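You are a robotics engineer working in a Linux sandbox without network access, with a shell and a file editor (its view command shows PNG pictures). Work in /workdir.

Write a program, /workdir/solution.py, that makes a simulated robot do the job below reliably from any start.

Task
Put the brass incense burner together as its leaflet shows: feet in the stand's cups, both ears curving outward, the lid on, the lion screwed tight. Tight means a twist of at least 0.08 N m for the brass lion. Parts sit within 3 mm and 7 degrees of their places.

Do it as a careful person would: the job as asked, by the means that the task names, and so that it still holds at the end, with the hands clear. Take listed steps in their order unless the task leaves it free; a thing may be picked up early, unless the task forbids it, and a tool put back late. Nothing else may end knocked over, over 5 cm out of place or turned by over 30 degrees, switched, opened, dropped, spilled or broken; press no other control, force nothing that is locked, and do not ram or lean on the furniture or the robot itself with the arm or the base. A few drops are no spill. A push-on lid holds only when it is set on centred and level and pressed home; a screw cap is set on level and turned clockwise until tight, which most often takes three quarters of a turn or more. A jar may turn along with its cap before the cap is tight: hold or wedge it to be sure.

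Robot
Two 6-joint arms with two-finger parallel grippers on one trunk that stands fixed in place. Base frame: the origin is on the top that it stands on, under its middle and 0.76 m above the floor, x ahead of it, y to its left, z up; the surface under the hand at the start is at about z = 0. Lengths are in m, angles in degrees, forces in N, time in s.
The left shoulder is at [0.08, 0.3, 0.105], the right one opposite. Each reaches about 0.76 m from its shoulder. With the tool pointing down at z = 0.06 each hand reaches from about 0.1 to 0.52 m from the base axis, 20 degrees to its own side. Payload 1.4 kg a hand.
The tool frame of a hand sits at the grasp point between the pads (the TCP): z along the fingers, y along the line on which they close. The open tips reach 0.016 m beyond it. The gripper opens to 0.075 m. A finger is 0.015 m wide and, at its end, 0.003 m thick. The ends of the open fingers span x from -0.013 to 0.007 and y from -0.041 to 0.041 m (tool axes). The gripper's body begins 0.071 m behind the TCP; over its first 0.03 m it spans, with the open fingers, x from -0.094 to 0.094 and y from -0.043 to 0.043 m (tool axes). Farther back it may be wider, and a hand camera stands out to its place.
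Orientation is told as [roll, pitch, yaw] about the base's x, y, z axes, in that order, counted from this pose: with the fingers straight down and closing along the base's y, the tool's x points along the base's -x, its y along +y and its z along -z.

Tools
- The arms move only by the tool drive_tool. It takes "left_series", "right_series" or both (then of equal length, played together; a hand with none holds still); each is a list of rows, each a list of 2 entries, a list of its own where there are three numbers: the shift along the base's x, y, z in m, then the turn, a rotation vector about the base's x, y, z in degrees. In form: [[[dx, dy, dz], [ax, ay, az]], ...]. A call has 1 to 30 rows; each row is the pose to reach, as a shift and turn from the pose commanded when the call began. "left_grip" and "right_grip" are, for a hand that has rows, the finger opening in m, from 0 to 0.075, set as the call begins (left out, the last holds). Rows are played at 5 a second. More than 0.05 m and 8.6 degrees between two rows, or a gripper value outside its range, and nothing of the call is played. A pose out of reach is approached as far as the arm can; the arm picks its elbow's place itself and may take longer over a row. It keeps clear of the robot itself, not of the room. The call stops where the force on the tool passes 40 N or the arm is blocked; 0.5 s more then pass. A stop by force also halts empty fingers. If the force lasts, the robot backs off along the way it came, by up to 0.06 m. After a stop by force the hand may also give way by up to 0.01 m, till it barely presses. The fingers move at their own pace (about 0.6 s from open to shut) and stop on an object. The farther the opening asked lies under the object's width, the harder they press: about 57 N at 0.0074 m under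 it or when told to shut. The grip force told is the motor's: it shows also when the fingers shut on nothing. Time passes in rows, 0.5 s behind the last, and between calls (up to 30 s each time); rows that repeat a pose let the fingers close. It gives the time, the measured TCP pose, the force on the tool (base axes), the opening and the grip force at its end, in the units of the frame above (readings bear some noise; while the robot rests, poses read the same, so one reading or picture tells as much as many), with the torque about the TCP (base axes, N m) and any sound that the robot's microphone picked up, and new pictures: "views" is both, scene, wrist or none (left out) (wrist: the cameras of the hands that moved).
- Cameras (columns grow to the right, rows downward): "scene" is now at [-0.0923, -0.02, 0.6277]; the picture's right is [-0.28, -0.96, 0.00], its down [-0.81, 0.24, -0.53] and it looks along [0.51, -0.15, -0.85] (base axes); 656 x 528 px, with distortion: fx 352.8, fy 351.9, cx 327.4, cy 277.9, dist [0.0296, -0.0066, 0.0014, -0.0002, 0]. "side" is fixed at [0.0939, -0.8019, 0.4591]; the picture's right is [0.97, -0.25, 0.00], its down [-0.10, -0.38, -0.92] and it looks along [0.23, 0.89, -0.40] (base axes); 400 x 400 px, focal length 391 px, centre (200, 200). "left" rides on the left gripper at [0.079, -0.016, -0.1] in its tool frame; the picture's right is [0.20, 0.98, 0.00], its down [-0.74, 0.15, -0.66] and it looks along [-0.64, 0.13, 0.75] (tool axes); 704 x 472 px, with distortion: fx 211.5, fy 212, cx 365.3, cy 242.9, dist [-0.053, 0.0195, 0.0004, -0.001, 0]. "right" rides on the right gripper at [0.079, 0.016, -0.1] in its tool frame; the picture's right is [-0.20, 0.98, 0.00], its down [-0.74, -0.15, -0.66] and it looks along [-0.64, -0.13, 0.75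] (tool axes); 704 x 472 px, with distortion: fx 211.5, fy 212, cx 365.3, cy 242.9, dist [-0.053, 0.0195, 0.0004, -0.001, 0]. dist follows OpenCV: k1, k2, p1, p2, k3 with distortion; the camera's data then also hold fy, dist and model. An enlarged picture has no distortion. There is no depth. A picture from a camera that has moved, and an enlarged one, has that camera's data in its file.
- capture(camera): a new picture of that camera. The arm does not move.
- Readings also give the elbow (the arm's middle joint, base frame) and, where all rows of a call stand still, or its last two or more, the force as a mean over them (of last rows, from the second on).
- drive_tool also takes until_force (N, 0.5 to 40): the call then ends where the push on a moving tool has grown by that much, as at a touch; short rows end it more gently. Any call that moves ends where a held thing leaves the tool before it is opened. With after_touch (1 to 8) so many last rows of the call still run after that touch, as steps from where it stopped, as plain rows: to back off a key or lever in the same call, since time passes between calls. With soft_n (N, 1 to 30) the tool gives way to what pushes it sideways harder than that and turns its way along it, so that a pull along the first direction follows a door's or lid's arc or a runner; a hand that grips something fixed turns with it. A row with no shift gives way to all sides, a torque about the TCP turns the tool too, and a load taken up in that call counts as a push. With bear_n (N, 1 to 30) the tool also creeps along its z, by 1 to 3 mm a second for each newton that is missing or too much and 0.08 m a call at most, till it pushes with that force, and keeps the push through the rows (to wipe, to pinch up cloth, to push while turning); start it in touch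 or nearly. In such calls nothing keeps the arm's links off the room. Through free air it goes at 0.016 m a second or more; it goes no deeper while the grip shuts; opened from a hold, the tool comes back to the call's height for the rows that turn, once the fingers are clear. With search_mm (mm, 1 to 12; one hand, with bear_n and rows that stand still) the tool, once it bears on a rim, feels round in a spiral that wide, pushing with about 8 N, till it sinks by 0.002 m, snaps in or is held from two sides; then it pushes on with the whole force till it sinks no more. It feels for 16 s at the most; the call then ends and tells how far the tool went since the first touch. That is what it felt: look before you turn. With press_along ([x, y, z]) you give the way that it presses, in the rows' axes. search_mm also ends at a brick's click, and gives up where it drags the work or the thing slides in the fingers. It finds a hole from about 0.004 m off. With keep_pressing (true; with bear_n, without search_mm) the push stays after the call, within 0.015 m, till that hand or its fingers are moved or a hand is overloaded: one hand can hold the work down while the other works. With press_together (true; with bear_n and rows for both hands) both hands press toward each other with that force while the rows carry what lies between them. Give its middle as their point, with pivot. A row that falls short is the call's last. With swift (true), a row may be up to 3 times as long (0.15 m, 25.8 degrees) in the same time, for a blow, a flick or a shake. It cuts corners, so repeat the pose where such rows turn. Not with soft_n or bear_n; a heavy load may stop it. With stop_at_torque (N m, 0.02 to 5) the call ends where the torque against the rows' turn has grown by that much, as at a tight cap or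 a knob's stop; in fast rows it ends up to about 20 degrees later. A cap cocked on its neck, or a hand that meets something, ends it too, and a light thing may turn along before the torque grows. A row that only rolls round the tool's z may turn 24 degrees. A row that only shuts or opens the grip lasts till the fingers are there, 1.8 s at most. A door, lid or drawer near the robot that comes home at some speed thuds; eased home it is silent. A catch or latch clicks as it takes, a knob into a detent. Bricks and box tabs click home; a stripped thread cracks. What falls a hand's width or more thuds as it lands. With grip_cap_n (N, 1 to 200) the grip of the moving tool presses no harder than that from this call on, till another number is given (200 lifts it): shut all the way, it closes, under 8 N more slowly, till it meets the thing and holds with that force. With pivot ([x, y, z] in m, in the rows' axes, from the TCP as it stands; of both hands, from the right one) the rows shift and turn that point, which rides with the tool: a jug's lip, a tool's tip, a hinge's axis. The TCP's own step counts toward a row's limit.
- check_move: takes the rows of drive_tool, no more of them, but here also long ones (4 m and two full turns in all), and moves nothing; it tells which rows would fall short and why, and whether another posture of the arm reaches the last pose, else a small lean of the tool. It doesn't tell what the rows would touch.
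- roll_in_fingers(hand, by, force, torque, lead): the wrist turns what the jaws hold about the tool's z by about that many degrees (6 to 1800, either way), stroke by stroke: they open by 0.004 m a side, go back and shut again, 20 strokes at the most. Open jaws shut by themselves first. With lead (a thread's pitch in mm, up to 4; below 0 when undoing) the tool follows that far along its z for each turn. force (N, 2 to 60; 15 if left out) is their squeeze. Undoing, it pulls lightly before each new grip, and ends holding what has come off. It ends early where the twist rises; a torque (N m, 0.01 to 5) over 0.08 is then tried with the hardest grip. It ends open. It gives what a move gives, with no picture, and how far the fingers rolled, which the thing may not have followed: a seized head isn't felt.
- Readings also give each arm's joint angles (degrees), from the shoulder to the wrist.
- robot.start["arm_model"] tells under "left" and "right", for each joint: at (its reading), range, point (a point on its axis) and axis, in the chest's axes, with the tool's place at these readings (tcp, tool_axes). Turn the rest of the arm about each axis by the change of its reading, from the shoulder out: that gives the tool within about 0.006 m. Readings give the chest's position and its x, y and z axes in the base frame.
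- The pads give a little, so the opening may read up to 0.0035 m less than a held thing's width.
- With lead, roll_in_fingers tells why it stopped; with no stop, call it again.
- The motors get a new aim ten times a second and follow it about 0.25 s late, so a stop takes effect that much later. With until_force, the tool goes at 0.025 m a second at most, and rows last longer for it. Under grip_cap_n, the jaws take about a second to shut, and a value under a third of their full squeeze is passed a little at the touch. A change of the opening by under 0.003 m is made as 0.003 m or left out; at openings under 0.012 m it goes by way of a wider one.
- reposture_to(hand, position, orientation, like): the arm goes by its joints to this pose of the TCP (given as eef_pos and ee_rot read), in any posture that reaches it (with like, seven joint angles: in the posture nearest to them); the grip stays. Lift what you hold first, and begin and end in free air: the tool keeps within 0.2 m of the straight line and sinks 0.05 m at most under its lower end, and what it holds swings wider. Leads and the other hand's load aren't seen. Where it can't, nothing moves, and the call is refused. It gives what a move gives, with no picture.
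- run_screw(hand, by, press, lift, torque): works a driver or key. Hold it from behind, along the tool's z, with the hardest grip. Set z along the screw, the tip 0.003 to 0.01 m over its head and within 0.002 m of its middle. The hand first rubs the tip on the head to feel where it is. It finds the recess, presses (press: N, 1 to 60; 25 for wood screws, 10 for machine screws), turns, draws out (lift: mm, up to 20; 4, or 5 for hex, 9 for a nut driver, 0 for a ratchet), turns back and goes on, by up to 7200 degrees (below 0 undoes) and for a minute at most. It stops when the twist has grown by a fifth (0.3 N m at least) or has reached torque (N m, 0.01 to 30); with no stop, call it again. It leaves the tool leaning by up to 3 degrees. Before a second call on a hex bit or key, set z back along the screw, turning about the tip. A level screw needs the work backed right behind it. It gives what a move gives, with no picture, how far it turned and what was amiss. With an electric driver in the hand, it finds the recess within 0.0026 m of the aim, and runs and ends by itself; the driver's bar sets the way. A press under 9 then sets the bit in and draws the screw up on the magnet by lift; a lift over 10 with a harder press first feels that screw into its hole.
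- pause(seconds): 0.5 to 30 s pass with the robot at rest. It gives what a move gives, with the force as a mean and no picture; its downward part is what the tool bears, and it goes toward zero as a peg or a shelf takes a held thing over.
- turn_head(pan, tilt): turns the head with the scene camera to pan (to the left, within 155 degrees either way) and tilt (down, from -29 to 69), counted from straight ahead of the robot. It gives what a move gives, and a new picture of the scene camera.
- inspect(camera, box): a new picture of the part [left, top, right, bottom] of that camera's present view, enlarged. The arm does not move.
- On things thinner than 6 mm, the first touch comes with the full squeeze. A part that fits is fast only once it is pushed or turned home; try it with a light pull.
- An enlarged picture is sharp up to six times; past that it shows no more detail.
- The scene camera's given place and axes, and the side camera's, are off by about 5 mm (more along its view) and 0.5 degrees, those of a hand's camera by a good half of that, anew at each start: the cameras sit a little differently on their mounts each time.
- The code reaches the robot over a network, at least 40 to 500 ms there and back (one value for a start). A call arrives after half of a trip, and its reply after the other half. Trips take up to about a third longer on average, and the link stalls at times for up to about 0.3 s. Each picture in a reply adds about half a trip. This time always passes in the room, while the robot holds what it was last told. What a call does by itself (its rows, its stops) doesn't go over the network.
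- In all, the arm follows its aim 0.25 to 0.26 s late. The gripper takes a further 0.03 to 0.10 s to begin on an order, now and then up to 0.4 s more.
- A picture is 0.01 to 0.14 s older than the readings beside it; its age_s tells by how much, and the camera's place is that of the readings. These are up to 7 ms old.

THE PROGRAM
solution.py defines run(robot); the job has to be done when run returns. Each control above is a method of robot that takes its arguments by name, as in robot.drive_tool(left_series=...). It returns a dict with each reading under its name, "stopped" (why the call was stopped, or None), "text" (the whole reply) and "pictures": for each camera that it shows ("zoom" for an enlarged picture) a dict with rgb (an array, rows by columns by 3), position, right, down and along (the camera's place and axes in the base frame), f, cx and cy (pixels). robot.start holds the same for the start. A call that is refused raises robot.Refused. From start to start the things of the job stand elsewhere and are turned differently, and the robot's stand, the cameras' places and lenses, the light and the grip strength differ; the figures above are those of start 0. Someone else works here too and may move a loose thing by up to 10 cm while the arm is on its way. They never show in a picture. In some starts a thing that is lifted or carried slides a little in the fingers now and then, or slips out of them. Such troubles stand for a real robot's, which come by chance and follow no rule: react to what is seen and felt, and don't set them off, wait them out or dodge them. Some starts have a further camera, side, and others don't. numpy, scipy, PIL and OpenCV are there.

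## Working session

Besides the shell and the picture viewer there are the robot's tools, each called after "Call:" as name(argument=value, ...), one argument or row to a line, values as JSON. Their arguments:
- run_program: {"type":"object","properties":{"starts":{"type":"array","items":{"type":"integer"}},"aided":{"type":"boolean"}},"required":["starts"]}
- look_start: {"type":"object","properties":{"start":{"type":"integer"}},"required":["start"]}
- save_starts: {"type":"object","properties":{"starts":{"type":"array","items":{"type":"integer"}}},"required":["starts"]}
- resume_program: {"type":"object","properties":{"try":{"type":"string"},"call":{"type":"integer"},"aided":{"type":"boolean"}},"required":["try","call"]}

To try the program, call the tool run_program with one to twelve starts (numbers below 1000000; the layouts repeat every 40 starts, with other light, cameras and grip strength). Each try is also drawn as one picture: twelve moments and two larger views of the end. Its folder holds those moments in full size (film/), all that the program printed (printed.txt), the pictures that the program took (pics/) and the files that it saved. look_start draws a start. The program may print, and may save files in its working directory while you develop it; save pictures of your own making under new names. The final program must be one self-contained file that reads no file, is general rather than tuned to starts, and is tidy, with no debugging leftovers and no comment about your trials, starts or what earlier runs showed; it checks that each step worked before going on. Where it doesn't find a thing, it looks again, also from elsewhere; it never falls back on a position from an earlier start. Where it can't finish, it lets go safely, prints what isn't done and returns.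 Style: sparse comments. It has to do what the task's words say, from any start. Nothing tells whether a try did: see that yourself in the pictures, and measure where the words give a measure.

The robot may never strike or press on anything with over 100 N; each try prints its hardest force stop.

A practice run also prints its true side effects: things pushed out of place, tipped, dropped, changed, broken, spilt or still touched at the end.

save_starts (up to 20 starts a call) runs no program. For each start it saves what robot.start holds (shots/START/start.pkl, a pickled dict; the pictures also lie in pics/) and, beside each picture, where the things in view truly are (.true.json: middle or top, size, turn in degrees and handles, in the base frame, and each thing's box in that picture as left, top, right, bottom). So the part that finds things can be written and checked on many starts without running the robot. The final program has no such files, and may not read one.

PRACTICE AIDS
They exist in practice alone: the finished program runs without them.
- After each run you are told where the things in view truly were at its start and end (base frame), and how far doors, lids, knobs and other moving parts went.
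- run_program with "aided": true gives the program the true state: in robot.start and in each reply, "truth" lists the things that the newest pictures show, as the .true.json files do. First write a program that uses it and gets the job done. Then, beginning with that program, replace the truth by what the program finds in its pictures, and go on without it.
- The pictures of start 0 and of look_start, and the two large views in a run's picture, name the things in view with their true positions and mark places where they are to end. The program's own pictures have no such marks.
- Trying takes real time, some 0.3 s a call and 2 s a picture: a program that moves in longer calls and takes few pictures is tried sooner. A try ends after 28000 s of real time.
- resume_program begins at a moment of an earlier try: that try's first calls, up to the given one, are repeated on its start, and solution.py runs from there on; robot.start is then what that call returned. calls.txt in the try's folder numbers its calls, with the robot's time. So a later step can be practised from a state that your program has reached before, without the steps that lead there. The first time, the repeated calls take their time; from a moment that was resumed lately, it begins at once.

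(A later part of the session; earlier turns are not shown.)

```bash
cd /workdir/dev && cat src/40_arm.py src/45_hand.py
```

```text
# ---------------------------------------------------------------- moving an arm

DEAD_BAND = np.array([0.25, 0.7, 0.75, 0.95, 0.65, 0.7]) * DEG
STIFFNESS = np.array([80, 80, 80, 10, 10, 10.0])
OPEN = 0.075


class Trouble(Exception):
    """A step did not work out and may be tried again."""


def between(a, b, n):
    return [a + (b - a) * k / n for k in range(1, n + 1)]


class Drive:
    """The motors of one arm. Each joint rests within a dead band of its aim, so aims lead the wanted angles."""

    def __init__(self, robot, side):
        self.robot, self.side = robot, side
        self.chain = Chain(robot.start["arm_model"][side], np.array(robot.start["chest position"]))
        self.sag, self.band = np.zeros(6), DEAD_BAND.copy()
        self.weight, self.weight_at, self.opening = 0, np.zeros(3), OPEN
        self.take(robot.start)
        self.resync()

    @staticmethod
    def pose_in(reply, side):
        turn = Rotation.from_euler("xyz", reply[side + "_ee_rot"], degrees=True).as_matrix()
        return pose(reply[side + "_eef_pos"], turn @ TOOL_DOWN)

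    def take(self, reply):
        self.reply, self.gap = reply, reply[self.side + "_finger_gap"]
        self.q = self.chain.ik(self.pose_in(reply, self.side))
        self.held_back = any("out of reach" in key for key in reply)

    def resync(self):
        """Makes the present pose the commanded one."""
        self.aim = self.q
        self.take(self.robot.reposture_to(hand=self.side, position=self.reply[self.side + "_eef_pos"],
                                          orientation=self.reply[self.side + "_ee_rot"]))

    def play(self, aims, grip=None, **options):
        steps = []
        for before, aim in zip([self.aim, *aims], aims):
            d = offset(self.chain.fk(aim), self.chain.fk(before))
            size = max(np.linalg.norm(d[:3]) / 0.035, np.linalg.norm(d[3:]) / (7 * DEG),
                       np.abs(aim - before).max() / (7 * DEG))
            steps += between(before, aim, int(size) + 1)
        if grip is not None:
            options[self.side + "_grip"] = float(np.clip(grip, 0, OPEN))
            self.opening = grip or self.opening
        for k in range(0, len(steps), 30):
            start, chunk = self.chain.fk(self.aim), steps[k:k + 30]
            rows = [[d[:3].tolist(), (d[3:] / DEG).tolist()] for d in (offset(self.chain.fk(q), start) for q in chunk)]
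            self.take(self.robot.drive_tool(**{self.side + "_series": rows}, **options))
            self.aim = chunk[-1]
            if why := self.reply["stopped"]:
                self.resync()
                raise Trouble(why)

    def set_grip(self, grip, **options):
        self.play([self.aim] * 2, grip, **options)

    def lead(self, q, push=0):
        """What the aims have to add to these angles to bear the load and to push down with a force."""
        J = lever(self.chain.fk(q)[:3, :3] @ self.weight_at) @ self.chain.jacobian(q)
        return self.sag + J[2] * (self.weight - push) / STIFFNESS

    def follow(self, path, push=0, learn=True, **options):
        """Leads the joints along a path, pushing down meanwhile if asked to, and leaves them slack at its end."""
        lean, aims = np.zeros(6), []
        for before, q in zip([self.q, *path], path):
            lean = np.clip(lean + (q - before) / (0.04 * DEG), -1, 1)
            aims.append(q + self.lead(q, push) + self.band * lean)
        self.play([*aims, *aims[-1:] * 3, path[-1] + self.lead(path[-1])], **options)
        if learn and not push and not self.held_back:
            short = np.where(np.abs(lean) == 1, np.clip(path[-1] - self.q, -2 * DEG, 2 * DEG), 0)
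            self.sag = np.clip(self.sag + 0.35 * short, -2.5 * DEG, 2.5 * DEG)
            self.band = np.clip(self.band + 0.2 * short * lean, 0.5 * DEAD_BAND, 2.5 * DEAD_BAND)

    def settle(self, goal, point, within, tries=8):
        """Brings a point of the hand to its place at the goal, each time moving only the joints that pay."""
        if self.chain.room(goal) < 0:
            raise Trouble("a pose is out of reach")
        J = lever(self.chain.fk(goal)[:3, :3] @ point) @ self.chain.jacobian(goal)
        J[3:] *= 0.05
        scatter = (J ** 2).sum(0) * (0.12 * DEG) ** 2
        for _ in range(tries):
            miss = J @ (goal - self.q)
            if np.linalg.norm(miss) < within or self.held_back and np.linalg.norm(miss) > 5 * MM:
                return
            options = []
            for chosen in itertools.product((False, True), repeat=6):
                step = np.zeros(6)
                if any(chosen):
                    step[[*chosen]] = np.linalg.lstsq(J[:, [*chosen]], miss, rcond=None)[0]
                    options.append((((miss - J @ step) ** 2).sum() + scatter[[*chosen]].sum(), step))
            step = min(options, key=first)[1]
            self.follow([self.q + np.where(step != 0, np.sign(step) * np.maximum(np.abs(step), 0.05 * DEG), 0)])


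# ---------------------------------------------------------------- where a hand truly is

PAD, FINGERTIP = np.array([[1, 0, 8], [2, 0, 13]]) * MM


def gripper_balls():
    """Balls that fill the shut gripper of the right arm: centre, radius, and the side to which they open."""
    balls, z = [], 14.5
    while z > -60:
        far, inner, outer = finger_section(z)
        r = (outer - inner) / 2
        step = max(1.4 * r, 3)
        balls += [(x, side * (inner + r), z, r, side) for side in (-1, 1)
                  for x in np.linspace(far + r, 6.3 - r, int((6.3 - far - 2 * r) / step) + 2)]
        z -= step
    balls += [(x, y, -74, 19, 0) for x in (-81, -56, -31, -6) for y in (-48, -24, 0, 24, 48)]
    balls += [(-44, 0, z, 37, 0) for z in (-105, -135, -166)]
    balls += [(10, 3, -108, 13, 0), (35, 7, -108, 13, 0), (58, 11, -108, 13, 0), (83, 16, -106, 24, 0)]
    return np.array(balls) * [MM, MM, MM, MM, 1]


# Balls along the links, each as a blend of the skeleton's points.
LINK_BALLS = np.array([np.maximum(1 - np.abs(np.arange(4) - s), 0) for s in (*np.linspace(0.8, 2, 7), 2.5, 3)])


def pivoted(hand, angle):
    """The hand turned about the line between its pads."""
    return hand @ pose(PAD, rot(EY * angle)) @ pose(-PAD)


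def heading_pose(position, heading, tilt):
    return pose(position, rot(EZ * heading) @ rot(-EY * tilt) @ TOOL_DOWN)


class Arm(Drive):
    """An arm with a running estimate of how its hand lies off the motors' readings."""

    def __init__(self, robot, side):
        super().__init__(robot, side)
        self.outward = np.sign(self.chain.base[1])
        self.balls = gripper_balls() * [1, -self.outward, 1, 1, -self.outward]
        self.radii = np.r_[self.balls[:, 3], np.full(len(LINK_BALLS), 0.05)]
        self.held, self.hold, self.grip, self.misses = None, None, None, 0
        self.forget()
        picture = robot.start["pictures"][side]
        start = Drive.pose_in(robot.start, side)
        self.hand = Body(start)
        self.camera = View(picture, self.hand, inv(start) @ camera_pose(picture))

    def forget(self):
        self.errors = np.zeros(self.effects(self.q).shape[1])
        self.unknown = np.eye(len(self.errors))
        self.last_seen, self.calibrated = self.q, False

    def slack(self, q):
        """How far each joint lies off its reading for each unknown: drift, zeros, gear ratios and bending."""
        tool, points, axes = self.chain.frames(q)
        wrist = apply(tool, self.chain.wrist)
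        places = np.array([(points[1] + points[2]) / 2, (points[2] + points[3]) / 2, (points[3] + wrist) / 2, wrist,
                           wrist + 0.07 * tool[:3, 2], apply(tool, self.weight_at)])
        levers = (np.cross(EZ, places - points[:, None]) * axes[:, None]).sum(2)
        torques = np.triu(levers, -1) @ [13, 10, 4.5, 4, 7.5, self.weight]
        sizes = [np.radians([0.1, 0.12, 0.12, 0.25, 0.45, 0.45]), np.full(6, 1.8 * DEG),
                 (q - np.radians([0, 0, 100, 50, 90, 0])) * 0.012, torques * np.radians([0, 0.3, 0.3, 1.2, 2.5, 2.5])]
        return np.hstack([np.diag(size) for size in sizes])

    def mounts(self, tool):
        """How the unknown seats of the arm's base and of its camera move the hand."""
        return np.hstack([lever(tool[:3, 3] - self.chain.base) @ np.sqrt(doubt(7, 3, 1.2, 0.7)),
                          block_diag(tool[:3, :3] * 0.5 * MM, tool[:3, :3] * 0.4 * DEG)])

    def effects(self, q):
        return np.hstack([self.chain.jacobian(q) @ self.slack(q), self.mounts(self.chain.fk(q))])

    def fading(self, q):
        fade = np.ones(len(self.errors))
        fade[:6] = np.exp(-np.abs(q - self.last_seen).sum() / (50 * DEG))
        return fade

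    def true(self, q):
        return nudge(self.chain.fk(q), self.effects(q) @ (self.fading(q) * self.errors))

    def joints_for(self, T):
        """The readings at which the hand truly has this pose; NaN where there are none."""
        q = self.chain.ik(T)
        for _ in range(3):
            if np.isnan(q).any():
                break
            q = self.chain.ik(self.chain.fk(q) @ inv(self.true(q)) @ T)
        return q

    def rough_joints(self, poses):
        """Like joints_for, for a stack of poses and to about a degree."""
        steps = (self.mounts(np.eye(4)) * self.errors[24:]).reshape(6, 2, 6).sum(2).T
        base, camera = (inv(nudge(np.eye(4), step)) for step in steps)
        q = self.chain.ik(base @ poses @ camera)
        samples = q[np.isfinite(self.strain(q))]
        samples = samples[::len(samples) // 16 + 1]
        return q - np.mean([self.slack(sample)[:, 6:] @ self.errors[6:24] for sample in (*samples, self.q)], 0)

    def expect(self):
        """Sets the hand's body to where the readings put it."""
        fade, X = self.fading(self.q), self.effects(self.q)
        self.errors, self.last_seen = self.errors * fade, self.q
        self.unknown = self.unknown * np.outer(fade, fade) + np.diag(1 - fade ** 2)
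        self.hand.expect(self.true(self.q), X @ self.unknown @ X.T + doubt(0.3, 0.3, 0.1, 0.1))
        if self.held:
            self.held.T = self.hand.T @ self.hold

    def learn(self):
        """Takes in where the last fit has found the hand."""
        gain = self.unknown @ self.effects(self.q).T @ np.linalg.inv(self.hand.doubt)
        self.errors = self.errors + gain @ offset(self.hand.T, self.hand.expected)
        self.unknown = self.unknown - gain @ (self.hand.doubt - self.hand.doubt_left) @ gain.T

    def screens(self):
        """The bodies of the arm that may hide things."""
        points = self.chain.skeleton(self.q) / MM
        links = Shape([rod(a, b, 42, sides=8) for a, b in zip(points, points[1:])])
        return [Rider(self.hand, fingers_shape(self.gap / MM + 1.5)), Rider(self.hand, PALM), Body(np.eye(4), links)]

    def gripper(self, hand, gap):
        return apply(hand, self.balls[:, :3] + self.balls[:, 4:] * EY * np.asarray(gap)[..., None, None] / 2)

    def bulk(self, q, hand, gap):
        """The centres of the balls that stand for gripper and links, for one posture or a stack of them."""
        return np.concatenate([self.gripper(hand, gap), LINK_BALLS @ self.chain.skeleton(q)], -2)

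    def volume(self, path, gap):
        """The balls of the arm and its load at each posture of a path: centres and radii."""
        hands = np.array([self.true(q) for q in path])
        load = apply(hands @ self.hold, self.held.shape.sparse) if self.held else np.zeros((len(path), 0, 3))
        return np.hstack([self.bulk(np.array(path), hands, gap), load]), np.r_[self.radii, np.zeros(load.shape[1])]

    def strain(self, q):
        """How awkward postures are; infinite for those that are out of bounds."""
        room = self.chain.room(q) / DEG
        q = np.nan_to_num(q) / DEG
        allowed = (room > 3) & (q[..., 0] < 88) & (q[..., 0] > -60) & (q[..., 1] > -36) & (q[..., 2] > 22)
        return np.where(allowed, (5 / np.maximum(room, 3)) ** 2 + ((q[..., 4] - 90) / 75) ** 4 + (q[..., 5] / 115) ** 4
                        + np.maximum(45 - q[..., 2], 0) / 25 + np.maximum(-15 - q[..., 1], 0) / 20, np.inf)

    def eased(self, T):
        """Joints for a pose, or for the nearest one tipped outward that the wrist allows."""
        across = unit(np.cross(T[:3, 3] - self.chain.base, EZ))
        for tip in range(0, 70, 3):
            q = self.joints_for(nudge(T, np.r_[0, 0, 0, across * tip * DEG]))
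            if np.isfinite(self.strain(q)):
                return q
        return np.full(6, np.nan)

    def leaning(self, q):
        """The turn that would set the load upright."""
        up = (self.true(q) @ self.hold)[:3, 2]
        return unit(np.cross(up, EZ)) * np.arccos(min(up[2], 1))

    def levelled(self, path):
        """A path bent so that the load stays as upright as the joints allow."""
        bent = []
        for q in path[:-1]:
            hand, turn = self.true(q), self.leaning(q)
            options = (self.joints_for(nudge(hand, np.r_[0, 0, 0, share * turn])) for share in np.arange(1, 0, -0.1))
            bent.append(next((option for option in options if self.chain.room(option) > DEG), q))
        bent.append(path[-1])
        return bent if np.abs(np.diff([self.q, *bent], axis=0)).max() < 20 * DEG else path

    def tucked(self, heading, radius=0.25, height=0.28, tilt=45):
        place = self.chain.base[:2] + radius * np.array([np.cos(heading), np.sin(heading)])
        return self.chain.ik(heading_pose([*place, height], heading, tilt * DEG))

    @property
    def parking(self):
        """Out of the scene camera's way, but low over the table as long as there is a load."""
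        if self.held:
            return self.tucked(-self.outward * 20 * DEG, 0.2, 0.16, 20)
        return self.tucked(self.outward * 50 * DEG, 0.2, 0.25, 35)

    def bearing(self, point):
        return np.arctan2(point[1] - self.chain.base[1], point[0] - self.chain.base[0])
```

```bash
cd /workdir/dev && cat src/80_screw.py src/89_job.py; cat summ.py
```

```text
# ---------------------------------------------------------------- screwing the lion on

Sweep = collections.namedtuple("Sweep", "arm tilt low high entry")
SWING_GAP = 0.06
# How far off the lion's length the fingers may shut. Beyond the first angle they nudge its snout round.
WINDOWS = np.radians([24, 38, 55])
VENT_ANGLE = 30 * DEG
# Squeeze and downward push. Under the firm push the lid turns along only at about twice the twist asked for.
LIGHT, FIRM = (20, 4), (35, 13)


def vent_phase(views, lid, blockers):
    """How the lid is turned, told by its ring of dark vents and so only within their spacing."""
    turn, total = np.arange(0, 360, 2) * DEG, 0
    ring = np.c_[np.cos(turn), np.sin(turn), np.ones_like(turn)]
    points, normals = apply(lid.T, ring * [0.0232, 0.0232, 0.0233]), ring * [0.66, 0.66, 0.75] @ lid.T[:3, :3].T
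    for view in views:
        seen = ((unit(view.T[:3, 3] - points) * normals).sum(1) > 0.25) & ~view.hidden(points + 1.5 * MM * normals, blockers)
        bright = np.log(cv2.remap(view.smooth(2).max(2), view.project(points)[None].astype(np.float32), None,
                                  cv2.INTER_LINEAR)[0] + 8)
        dark = np.clip(np.minimum(np.roll(bright, 4), np.roll(bright, -4)) - bright, 0, 0.5)
        total += (dark * seen * np.exp(2j * np.pi * (turn + yaw_of(lid.T)) / VENT_ANGLE)).sum()
    return np.angle(total) / (2 * np.pi) * VENT_ANGLE


class Screwing(Hands):
    """The wrists cannot point straight down at the lion, so a leaning hand swings round it stroke by stroke."""

    def __init__(self, robot):
        super().__init__(robot)
        self.tight, self.heading, self.visited = False, 0, []

    def round_lion(self, heading, tilt):
        """The hand's pose with the lion's base between the fingertips."""
        height = self.lion.seat[2, 3] + 0.007
        return heading_pose(apply(self.lid.T, height * EZ), heading, tilt) @ pose(-np.array([1, 0, 10]) * MM)

    def sweeps(self):
        """The ranges of heading through which a hand can swing round the lion."""
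        bodies, found = self.obstacles(self.lion, self.lid), []
        for arm, tilt in itertools.product(self.arms, np.radians([23, 30, 37, 44, 51, 58])):
            headings = arm.bearing(self.lion.middle) + np.radians(np.arange(-96, 97, 3))
            free = []
            for back in (0, APPROACH):
                path = np.array([arm.joints_for(backed(self.round_lion(h, tilt), back)) for h in headings])
                fine = np.isfinite(arm.strain(path))
                if fine.any():
                    fine[fine] = self.clearance(arm, path[fine], SWING_GAP, bodies) > 0.004
                free.append(fine)
            for run in np.split(np.arange(len(headings)), np.flatnonzero(np.diff(free[0])) + 1):
                entries = headings[run[free[0][run] & free[1][run]]]
                if len(entries):
                    found.append(Sweep(arm, tilt, headings[run[0]], headings[run[-1]], entries[len(entries) // 2]))
        return found

    def stroke_room(self, sweep, window):
        """How long a stroke can be that begins where the fingers pass the lion's snout and tail."""
        off = wrap(sweep.high + np.pi / 2 - yaw_of(self.lion.T), np.pi)
        return sweep.high - sweep.low - (0 if abs(off) <= window else (off - window) % np.pi)

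    def next_sweep(self, sweeps, present):
        for window in WINDOWS:
            rooms = {sweep: room for sweep in sweeps if (room := self.stroke_room(sweep, window)) > 14 * DEG}
            if rooms:
                return max(rooms, key=lambda s: 9 * (s is present) + min(rooms[s], 40 * DEG) + 0.3 * (s.high - s.low)), window
        raise Trouble("no hand can turn the lion")

    def watch_lion(self, arm):
        """Measures the lion on the lid. Returns how it is turned against the vents."""
        lion = self.lion
        views = self.look(arm, [self.lid, lion, self.bowl, *self.ears], [self.lid, lion])
        self.visited.append(self.heading)
        blockers, results = [*self.placed(), *self.screens()], []
        for turns in ((0, 15, -15), range(30, 345, 15)):
            for turn in turns:
                lion.expect(self.lid.T @ lion.seat @ turned(turn), doubt(0.4, 0.7, 0.5, 30))
                support = fit(views, [lion], [lion], blockers, (3, 2, 1.2, 0.8))
                results.append((support.get((views[0], lion), 0), lion.T))
            lion.support, lion.T = max(results, key=first)
            if lion.support > 0.5:
                break
        if lion.support < 0.3 or not lion.sit():
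            raise Trouble("the lion has left its thread")
        return yaw_of(lion.T) - vent_phase(views, self.lid, blockers)

    def swing(self, sweep, end, **options):
        headings = between(self.heading, end, int(abs(end - self.heading) / (4 * DEG)) + 1)
        path = [sweep.arm.joints_for(self.round_lion(heading, sweep.tilt)) for heading in headings]
        if (sweep.arm.chain.room(np.array(path)) < -DEG).any():
            raise Trouble("a pose is out of reach")
        sweep.arm.follow(path, **options)
        self.heading = end

    def swing_open(self, sweep, end):
        """Swings the open fingers to a heading, and stops to look where they have not been before."""
        for heading in between(self.heading, end, int(abs(end - self.heading) / (40 * DEG)) + 1)[:-1]:
            if min(abs(heading - other) for other in self.visited) > 25 * DEG:
                self.swing(sweep, heading)
                self.watch_lion(sweep.arm)
        self.swing(sweep, end)
        return self.watch_lion(sweep.arm)

    def enter(self, sweep):
        arm, self.heading, self.visited = sweep.arm, sweep.entry, []
        self.travel(arm, arm.joints_for(backed(self.round_lion(sweep.entry, sweep.tilt), APPROACH)), SWING_GAP)
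        for way in (0.025, 0):
            self.watch_lion(arm)
            self.slide(arm, backed(self.round_lion(sweep.entry, sweep.tilt), way))
        self.swing_open(sweep, sweep.low)

    def leave(self, sweep):
        self.swing(sweep, sweep.entry)
        self.back_off(sweep.arm)
        self.park(sweep.arm)

    def stroke(self, sweep, angle, squeeze, push):
        """Grips the lion, turns it clockwise while pushing down, and lets go."""
        arm, start = sweep.arm, self.heading
        arm.settle(arm.joints_for(self.round_lion(start, sweep.tilt)), PAD, 0.8 * MM, 4)
        arm.set_grip(0, grip_cap_n=squeeze)
        if not 0.018 < arm.gap < 0.042:
            raise Trouble("the fingers missed the lion")
        arm.play([arm.q + arm.lead(arm.q, force) for force in between(0, push, 3)])
        self.swing(sweep, start - angle, push=push)
        arm.set_grip(SWING_GAP)
        self.lion.T = nudge(self.lion.T, np.r_[0, 0, 0, -angle * EZ])
        self.lion.seat = self.lion.seat @ turned(-angle / DEG)

    def screw(self):
        """Turns the lion down till, pressed firmly, it twice takes the lid along instead of turning on it."""
        sweeps, sweep, firm, held_fast = self.sweeps(), None, False, 0
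        for _ in range(70):
            best, window = self.next_sweep(sweeps, sweep)
            if best is not sweep:
                if sweep:
                    self.leave(sweep)
                self.enter(best)
            sweep, room = best, max(self.stroke_room(best, window), 0)
            before = self.swing_open(sweep, sweep.low + room)
            gap = self.lion.seat[2, 3] - KNOB_TOP * MM
            firm = firm or gap < 0.8 * MM
            angle = min(room, 47 * DEG) if firm else room
            self.stroke(sweep, angle, *(FIRM if firm else LIGHT))
            dragged = abs(wrap(self.watch_lion(sweep.arm) - before, VENT_ANGLE)) < 4.5 * DEG
            if abs(wrap(angle - 2 * DEG, VENT_ANGLE)) > 9 * DEG and angle > 10 * DEG and window == WINDOWS[0]:
                held_fast = held_fast + 1 if dragged and firm else 0
                firm = firm or dragged
            if held_fast == 2:
                self.tight = gap < 1.5 * MM
                break
        self.leave(sweep)
        if not self.tight:
            raise Trouble("the lion does not run down its thread")


# ---------------------------------------------------------------- the job

ATTEMPTS = 20


class Job(Screwing):
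    """Takes one step at a time from what the cameras show, and starts afresh after any trouble."""

    def undone(self):
        left = [f"the {part.kind} is not in its place" for part in self.pieces if not part.home]
        return left if self.tight else [*left, "the lion is not screwed tight"]

    def survey(self):
        self.park(*self.arms)
        self.overview()
        if not self.stand.sure:
            self.search([self.stand])
        if not self.stand.sure:
            raise Trouble("the stand is not to be found")
        for arm in self.arms:
            if arm.misses % 3 == 2 and not arm.held:
                arm.forget()
        if not all(arm.calibrated for arm in self.arms):
            for arm in self.arms:
                if not arm.calibrated:
                    self.calibrate(arm)
                    self.park(arm)
            self.search([part for part in self.parts if not part.sure])

    def deliver(self, move):
        if move.seat is not None:
            self.seat(move.arm, move.seat)
        elif move.taken:
            self.hand_over(move.arm, move.target, move.taken)
        else:
            self.put_down(move.arm, move.target)

    def advance(self):
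        """Makes the next move of the assembly."""
        steps = self.schedule()
        if not steps[0].part.sure:
            self.search([steps[0].part])
            if not steps[0].part.sure:
                steps[0].part.astray = True
                raise Trouble(f"the {steps[0].part.kind} is not to be found")
        toppled = not self.bowl.home and not self.holder(self.bowl) and self.bowl.T[2, 2] < 0.96
        part, move = (self.bowl, self.righting()) if toppled else self.choose(steps)
        if not move:
            return self.shove(part, *self.shoving(part))
        try:
            if toppled:
                return self.stand_up(move.arm, move.grip, move.target)
            if not move.arm.held:
                self.pick(move.arm, part, move.grip)
                if not move.arm.held or np.linalg.norm(offset(inv(move.arm.hold), move.grip.hand)[3:]) > 7 * DEG:
                    return
            self.deliver(move)
        except Trouble:
            self.shun(part, move)
            raise

    def lose(self, arm):
        """Takes a load that is no longer held to have fallen, into its seat if it was just over it."""
        arm.expect()
        part, arm.held, arm.weight = arm.held, None, 0
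        part.sure, part.astray, part.last_place = False, True, part.middle
        seat, miss = self.nearest_seat(part, part.T)
        part.T = None
        if np.linalg.norm(miss[:3]) < 0.03:
            part.carrier, part.seat, part.T = self.carrier_of(part), seat, self.carrier_of(part).T @ seat

    def withdraw(self):
        """Frees the hands from whatever they were at. A load stays in the hand unless it is in its seat."""
        for arm in sorted(self.arms, key=lambda arm: bool(arm.held)):
            arm.play([arm.q + arm.lead(arm.q)] * 4)
            if arm.held and (arm.gap < 0.5 * arm.grip.width or self.sunk(arm)):
                self.lose(arm)
            if not arm.held:
                arm.set_grip(arm.opening)
            if np.abs(arm.q - arm.parking).max() > 5 * DEG:
                self.back_off(arm)
                self.park(arm)

    def work(self):
        self.survey()
        for _ in range(30):
            if not self.undone():
                return
            if all(part.home for part in self.pieces):
                self.screw()
            else:
                self.tight = False
                self.advance()
            if not any(arm.held for arm in self.arms):
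                self.survey()

    def let_go(self):
        self.withdraw()
        for arm in self.arms:
            if arm.held:
                self.put_down(arm, self.put_away(arm.held).target)
                self.park(arm)


def run(robot):
    job, mishaps = Job(robot), (Trouble, robot.Refused, ValueError)
    for arm in job.arms:
        with contextlib.suppress(*mishaps):
            arm.follow([arm.tucked(0), arm.parking])
    for attempt in range(ATTEMPTS):
        try:
            if attempt:
                job.withdraw()
            job.work()
            break
        except mishaps as trouble:
            print("Trying again:", trouble)
    for _ in range(3 if job.undone() else 0):
        with contextlib.suppress(*mishaps):
            job.let_go()
            break
    print("Not done: " + "; ".join(job.undone()) if job.undone() else "The burner is assembled.")
import sys,glob,re
for d in sorted(glob.glob('/workdir/runs/%s_start*'%sys.argv[1]),key=lambda s:(s.split('/')[-1][:3],int(s.split('start')[1]))):
    L=open(d+'/log.txt').read().splitlines(); out=[]
    print('==',d.split('/')[-1],L[-1][:90], 'strokes',sum('stroke' in l and 'TROUBLE' not in l for l in L),'enters',sum(' enter ' in l for l in L))
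    print('   ',' '.join(l.split()[2][:4]+l.split()[3]+l.split()[4]+('P' if 'PASS' in l else 'D' if 'DOWN' in l else '') for l in L if ' MOVE ' in l))
    for l in L:
        if 'TROUBLE' in l: print('   ',re.sub(r'<g\b|<play|look<look','',l).replace('; the commanded pose is now the measured one','')[:170])
        elif 'SOUND' in l or 'CRASH' in l or 'search' in l or 'lower False' in l or re.search(r'sit \w+ False',l): print('   ',l[:120])
        elif 'FAIL' in l: print('   ',l.split('hand')[0])
        elif ' look ' in l and 'hold' in l:
            v=[float(x) for x in re.findall(r'-?\d+\.\d*',l.split('hold')[1].split(']')[0])]
            if sum(x*x for x in v[:3])>3**2 or sum(x*x for x in v[3:])>7**2: print('   ',' '.join(l.split()[:6]),l.split('hand')[0].split()[-1],'hold',v)
```

```bash
cd /workdir/dev && python3 summ.py 038; grep -n -B14 -A3 "lower False" ../runs/038_start58/log.txt | cut -c1-220 | head -70
```

```text
== 038_start44 1235 END calls 570 cpu 137 [] strokes 15 enters 1
    lion5.5rD bowl0.1r ear7.1rP ear0.3l ear0.1r lid0.0r lion2.5l
    654 look 52 l ok x2 lion:0.47/0.46 hold [-2.4, 0.8, 2.8, -2.8, -0.0, -5.8]
== 038_start56 1193 END calls 522 cpu 149 [] strokes 16 enters 1
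    bowl0.2r bowl0.3l ear9.7rP ear1.0l ear0.3r lid0.1r lion3.2r
      90 TROUBLE the bowl is not where it was expected @ <approach<pick<advance
      90  look 5 r FAIL x2 bowl:0.04/0.06 
    165 look 8 l ok x1 bowl:0.57/0.61 hold [2.9, 0.4, 1.6, -0.2, -0.2, -0.3]
    427 look 28 r ok x1 ear:0.82/0.84 hold [1.2, -1.6, -2.3, 1.3, 0.7, -0.4]
    546 look 38 r ok x1 lid:0.54/0.79 hold [5.3, 0.7, 1.5, -0.5, -0.5, 0.6]
== 038_start57 1056 END calls 539 cpu 134 [] strokes 16 enters 1
    bowl0.6r ear0.0r ear9.4rP ear4.6lP ear0.1r lid0.0r lion5.0r
    466 look 40 r ok x1 lid:0.51/0.81 hold [3.3, -0.1, 0.0, 0.4, -0.1, -0.2]
== 038_start58 1024 END calls 523 cpu 137 [] strokes 15 enters 1
    bowl0.2r bowl0.2r ear8.0rP ear0.2l ear0.1r lid0.0r lion1.4r
      86 TROUBLE the bowl is not where it was expected @ <approach<pick<advance
      86  look 6 r FAIL x2 bowl:0.02/0.02 
     290   lower False [-1.5 -0.8 21.8 -0.4 -0.4 -0.3]
     302   lower False [-0.6 -0.5 21.9 -0.2 -0.5 -0.2]
    375 look 32 r ok x1 ear:0.65/0.85 hold [-3.9, -0.7, -0.4, 0.1, -0.6, -0.3]
== 038_start59 1314 END calls 649 cpu 158 [] strokes 15 enters 1
    bowl0.1r ear5.6lP ear0.0r ear10.8lP ear6.1rP ear1.2l lid0.1r lion1.3l lion12.0lD lion1.2r
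     210 TROUBLE stopped in row 8 (left hand): the held thing left the tool @ play<follow<travel
     338 TROUBLE stopped in row 14 (left hand): the held thing left the tool @ play<follow<slide<pick
    554 look 44 r ok x1 lid:0.52/0.73 hold [4.2, 0.8, 0.9, -0.3, -0.4, 0.2]
     692 TROUBLE a pose is out of reach @ slide<align<seat
== 038_start60 1116 END calls 604 cpu 128 [] strokes 15 enters 1
    ear12.5rD bowl0.2r ear2.9r ear5.9lP ear0.3r lid0.0r lion0.3l
     275   lower False [-0.4  2.3 19.3  0.5  0.3  0.1]
     288   lower False [ 0.2  2.7 21.4  0.9 -0.2 -0.3]
     472   lower False [ 0.7  0.7 15.5  0.2 -0.3 -0. ]
== 038_start61  977 END calls 504 cpu 158 [] strokes 15 enters 1
    bowl0.2r bowl0.4l ear0.0r ear6.8lP ear1.1r lid0.0r lion5.3r
      79 TROUBLE the bowl is not where it was expected @ <approach<pick<advance
      79  look 5 r FAIL x2 bowl:0.06/0.03 
    225 look 17 r ok x1 ear:0.72/0.86 hold [3.0, -1.7, -1.2, 1.1, 0.6, -0.9]
== 038_start62 1130 END calls 600 cpu 132 [] strokes 14 enters 1
    ear9.6rD bowl0.6l ear0.0r ear3.3r ear9.0rD ear2.6r ear5.2r lid0.0r lion1.2r
    183 look 13 l ok x2 bowl:0.53/0.53 hold [4.8, 0.5, 2.8, 5.2, 0.0, 4.3]
     205   lower False [ 0.9 -1.2  6.1 -0.1 -0.2  0.1]
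    273 look 23 r ok x1 ear:0.39/0.89 hold [6.3, -0.8, 3.9, 0.2, 0.3, -1.0]
    359 look 33 r ok x1 ear:0.62/0.78 hold [1.2, -0.2, -4.3, 0.2, 6.5, 0.2]
     364 TROUBLE stopped in row 9 (right hand): the held thing left the tool @ play<follow<travel
     455 TROUBLE stopped in row 8 (right hand): the held thing left the tool @ play<follow<travel
== 038_start63 1004 END calls 486 cpu 124 [] strokes 15 enters 1
    bowl0.2l ear1.1l ear0.1r lid1.0l lion9.0r lion7.7l
     460 TROUBLE the fingers missed the lion @ grasp<pick<advance
== 038_start64 1078 END calls 608 cpu 163 [] strokes 15 enters 1
    bowl0.9r bowl1.8r ear0.0r ear9.3lP ear0.1r lid0.0r lion4.6r
      83 TROUBLE the bowl is not where it was expected @ <approach<pick<advance
      83  look 6 r FAIL x2 bowl:0.05/0.04 
     178   lower False [ 1.6  2.9 10.4  0.3 -0.2 -0.2]
     199   lower False [ 0.7  1.6  6.9  0.3 -0.1 -0. ]
     219   lower False [ 1.3  2.5  8.3  0.3 -0.3 -0.3]
    306 look 34 r ok x1 ear:0.65/0.77 hold [-2.2, -1.6, 3.6, 0.6, -3.8, -1.4]
41- 233  look 17 r ok x1 ear:0.74/0.70 hand [-0.4  2.1 -2.2 -0.5  1.5  0.6] subj [126.1  98.5 134.2  10.5] hold [-0.2  0.1  0.3 -0.5 -0.2 -0.1] 0.2s
42- 241  look 18 l ok x1 ear:0.85/0.71 hand [ 0.3 -0.   2.2  0.3 -0.5  0.3] subj [ 0.7  0.2 -1.   0.1] 0.2s
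43- 245  look 19 l ok x1 ear:0.76/0.68 hand [-0.4  0.8  0.5  0.2 -0.   0.1] subj [-0.4 -0.2  0.4  0. ] 0.1s
44- 253    shut left 28.8 52.0
45- 253   grasp ear gap 28.8 of 30.0
46- 268  look 20 l ok x1 ear:0.74/0.62 hand [ 0.1  0.2 -0.8  0.   0.3  0. ] subj [ 0.3 -0.3 -0.8  0. ] hold [-1.2  0.9 -0.6 -0.3 -0.   0.6] 0.1s
47- 268 checkpoint 04 call 119
48- 268 MOVE ear 0.2 l w30 z57 t55>44 0s
49- 268 seat left
50- 278    carried gap 28.8
51- 278  look 21 l ok x1 bowl:0.72/0.64 stand:-1.00/0.65 ear:0.71/0.69 hand [-0.9 -1.1 -3.1  0.5  0.  -0. ] subj [-0.   0.4  0.5 -0.1] hold [-0.1  0.1  0.2 -0.6  0.  -0.2] 0.2s
52- 287  look 22 l ok x1 bowl:0.64/0.63 stand:-1.00/0.68 ear:0.71/0.64 hand [ 0.2  0.5  0.4 -0.1 -0.1  0.1] subj [-0.1  0.   0.1  0. ] hold [-0.   0.2  0.1 -0.2 -0.1  0. ] 0.3s
53- 287   align [-0.7  0.5 -0.9  0.1 -0.7  0.5]
54- 290  look 23 l ok x1 bowl:0.66/0.62 stand:-1.00/0.67 ear:0.71/0.66 hand [-0.8 -0.7  0.3 -0.1 -0.  -0.1] subj [ 0.2 -0.1 -0.2 -0. ] hold [-0.  -0.1  0.   0.1  0.1  0. ] 0.3s
55: 290   lower False [-1.5 -0.8 21.8 -0.4 -0.4 -0.3]
56- 290  look 24 l ok x1 bowl:0.65/0.63 stand:-1.00/0.68 ear:0.70/0.65 hand [-0.3 -0.1  0.  -0.  -0.  -0.1] subj [-0.1 -0.   0.1 -0. ] hold [-0.   0.  -0.  -0.1  0.  -0.1] 0.3s
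57- 299  look 25 l ok x1 bowl:0.65/0.62 stand:-1.00/0.69 ear:0.71/0.65 hand [ 0.3  0.4 -0.   0.1 -0.   0.1] subj [-0.1 -0.1  0.3 -0. ] hold [ 0.   0.  -0.1  0.  -0.   0.1] 0.3s
58- 299   align [ 0.2  0.2 -0.6 -0.1 -0.7  0.3]
59- 302  look 26 l ok x1 bowl:0.67/0.63 stand:-1.00/0.67 ear:0.70/0.65 hand [-0.7 -0.6  0.  -0.1  0.1 -0.1] subj [ 0.1  0.  -0.3 -0. ] hold [-0.1 -0.   0.2  0.1  0.  -0. ] 0.2s
60: 302   lower False [-0.6 -0.5 21.9 -0.2 -0.5 -0.2]
61- 302  look 27 l ok x1 bowl:0.65/0.63 stand:-1.00/0.67 ear:0.70/0.65 hand [-0.2 -0.2  0.  -0.  -0.  -0. ] subj [-0.1 -0.   0.1  0. ] hold [ 0. -0. -0.  0.  0.  0.] 0.3s
62- 302   align [-0.6 -0.5 -0.1 -0.2 -0.5 -0.2]
63- 318  look 28 l ok x1 bowl:0.71/0.61 stand:-1.00/0.71 ear:0.65/0.66 hand [ 1.3  0.9 -0.   0.1 -0.1  0.3] subj [-0.  -0.1  0.7 -0.3] hold [ 0.3 -0.  -0.6  0.6  0.6  0.2] 0.3s
```

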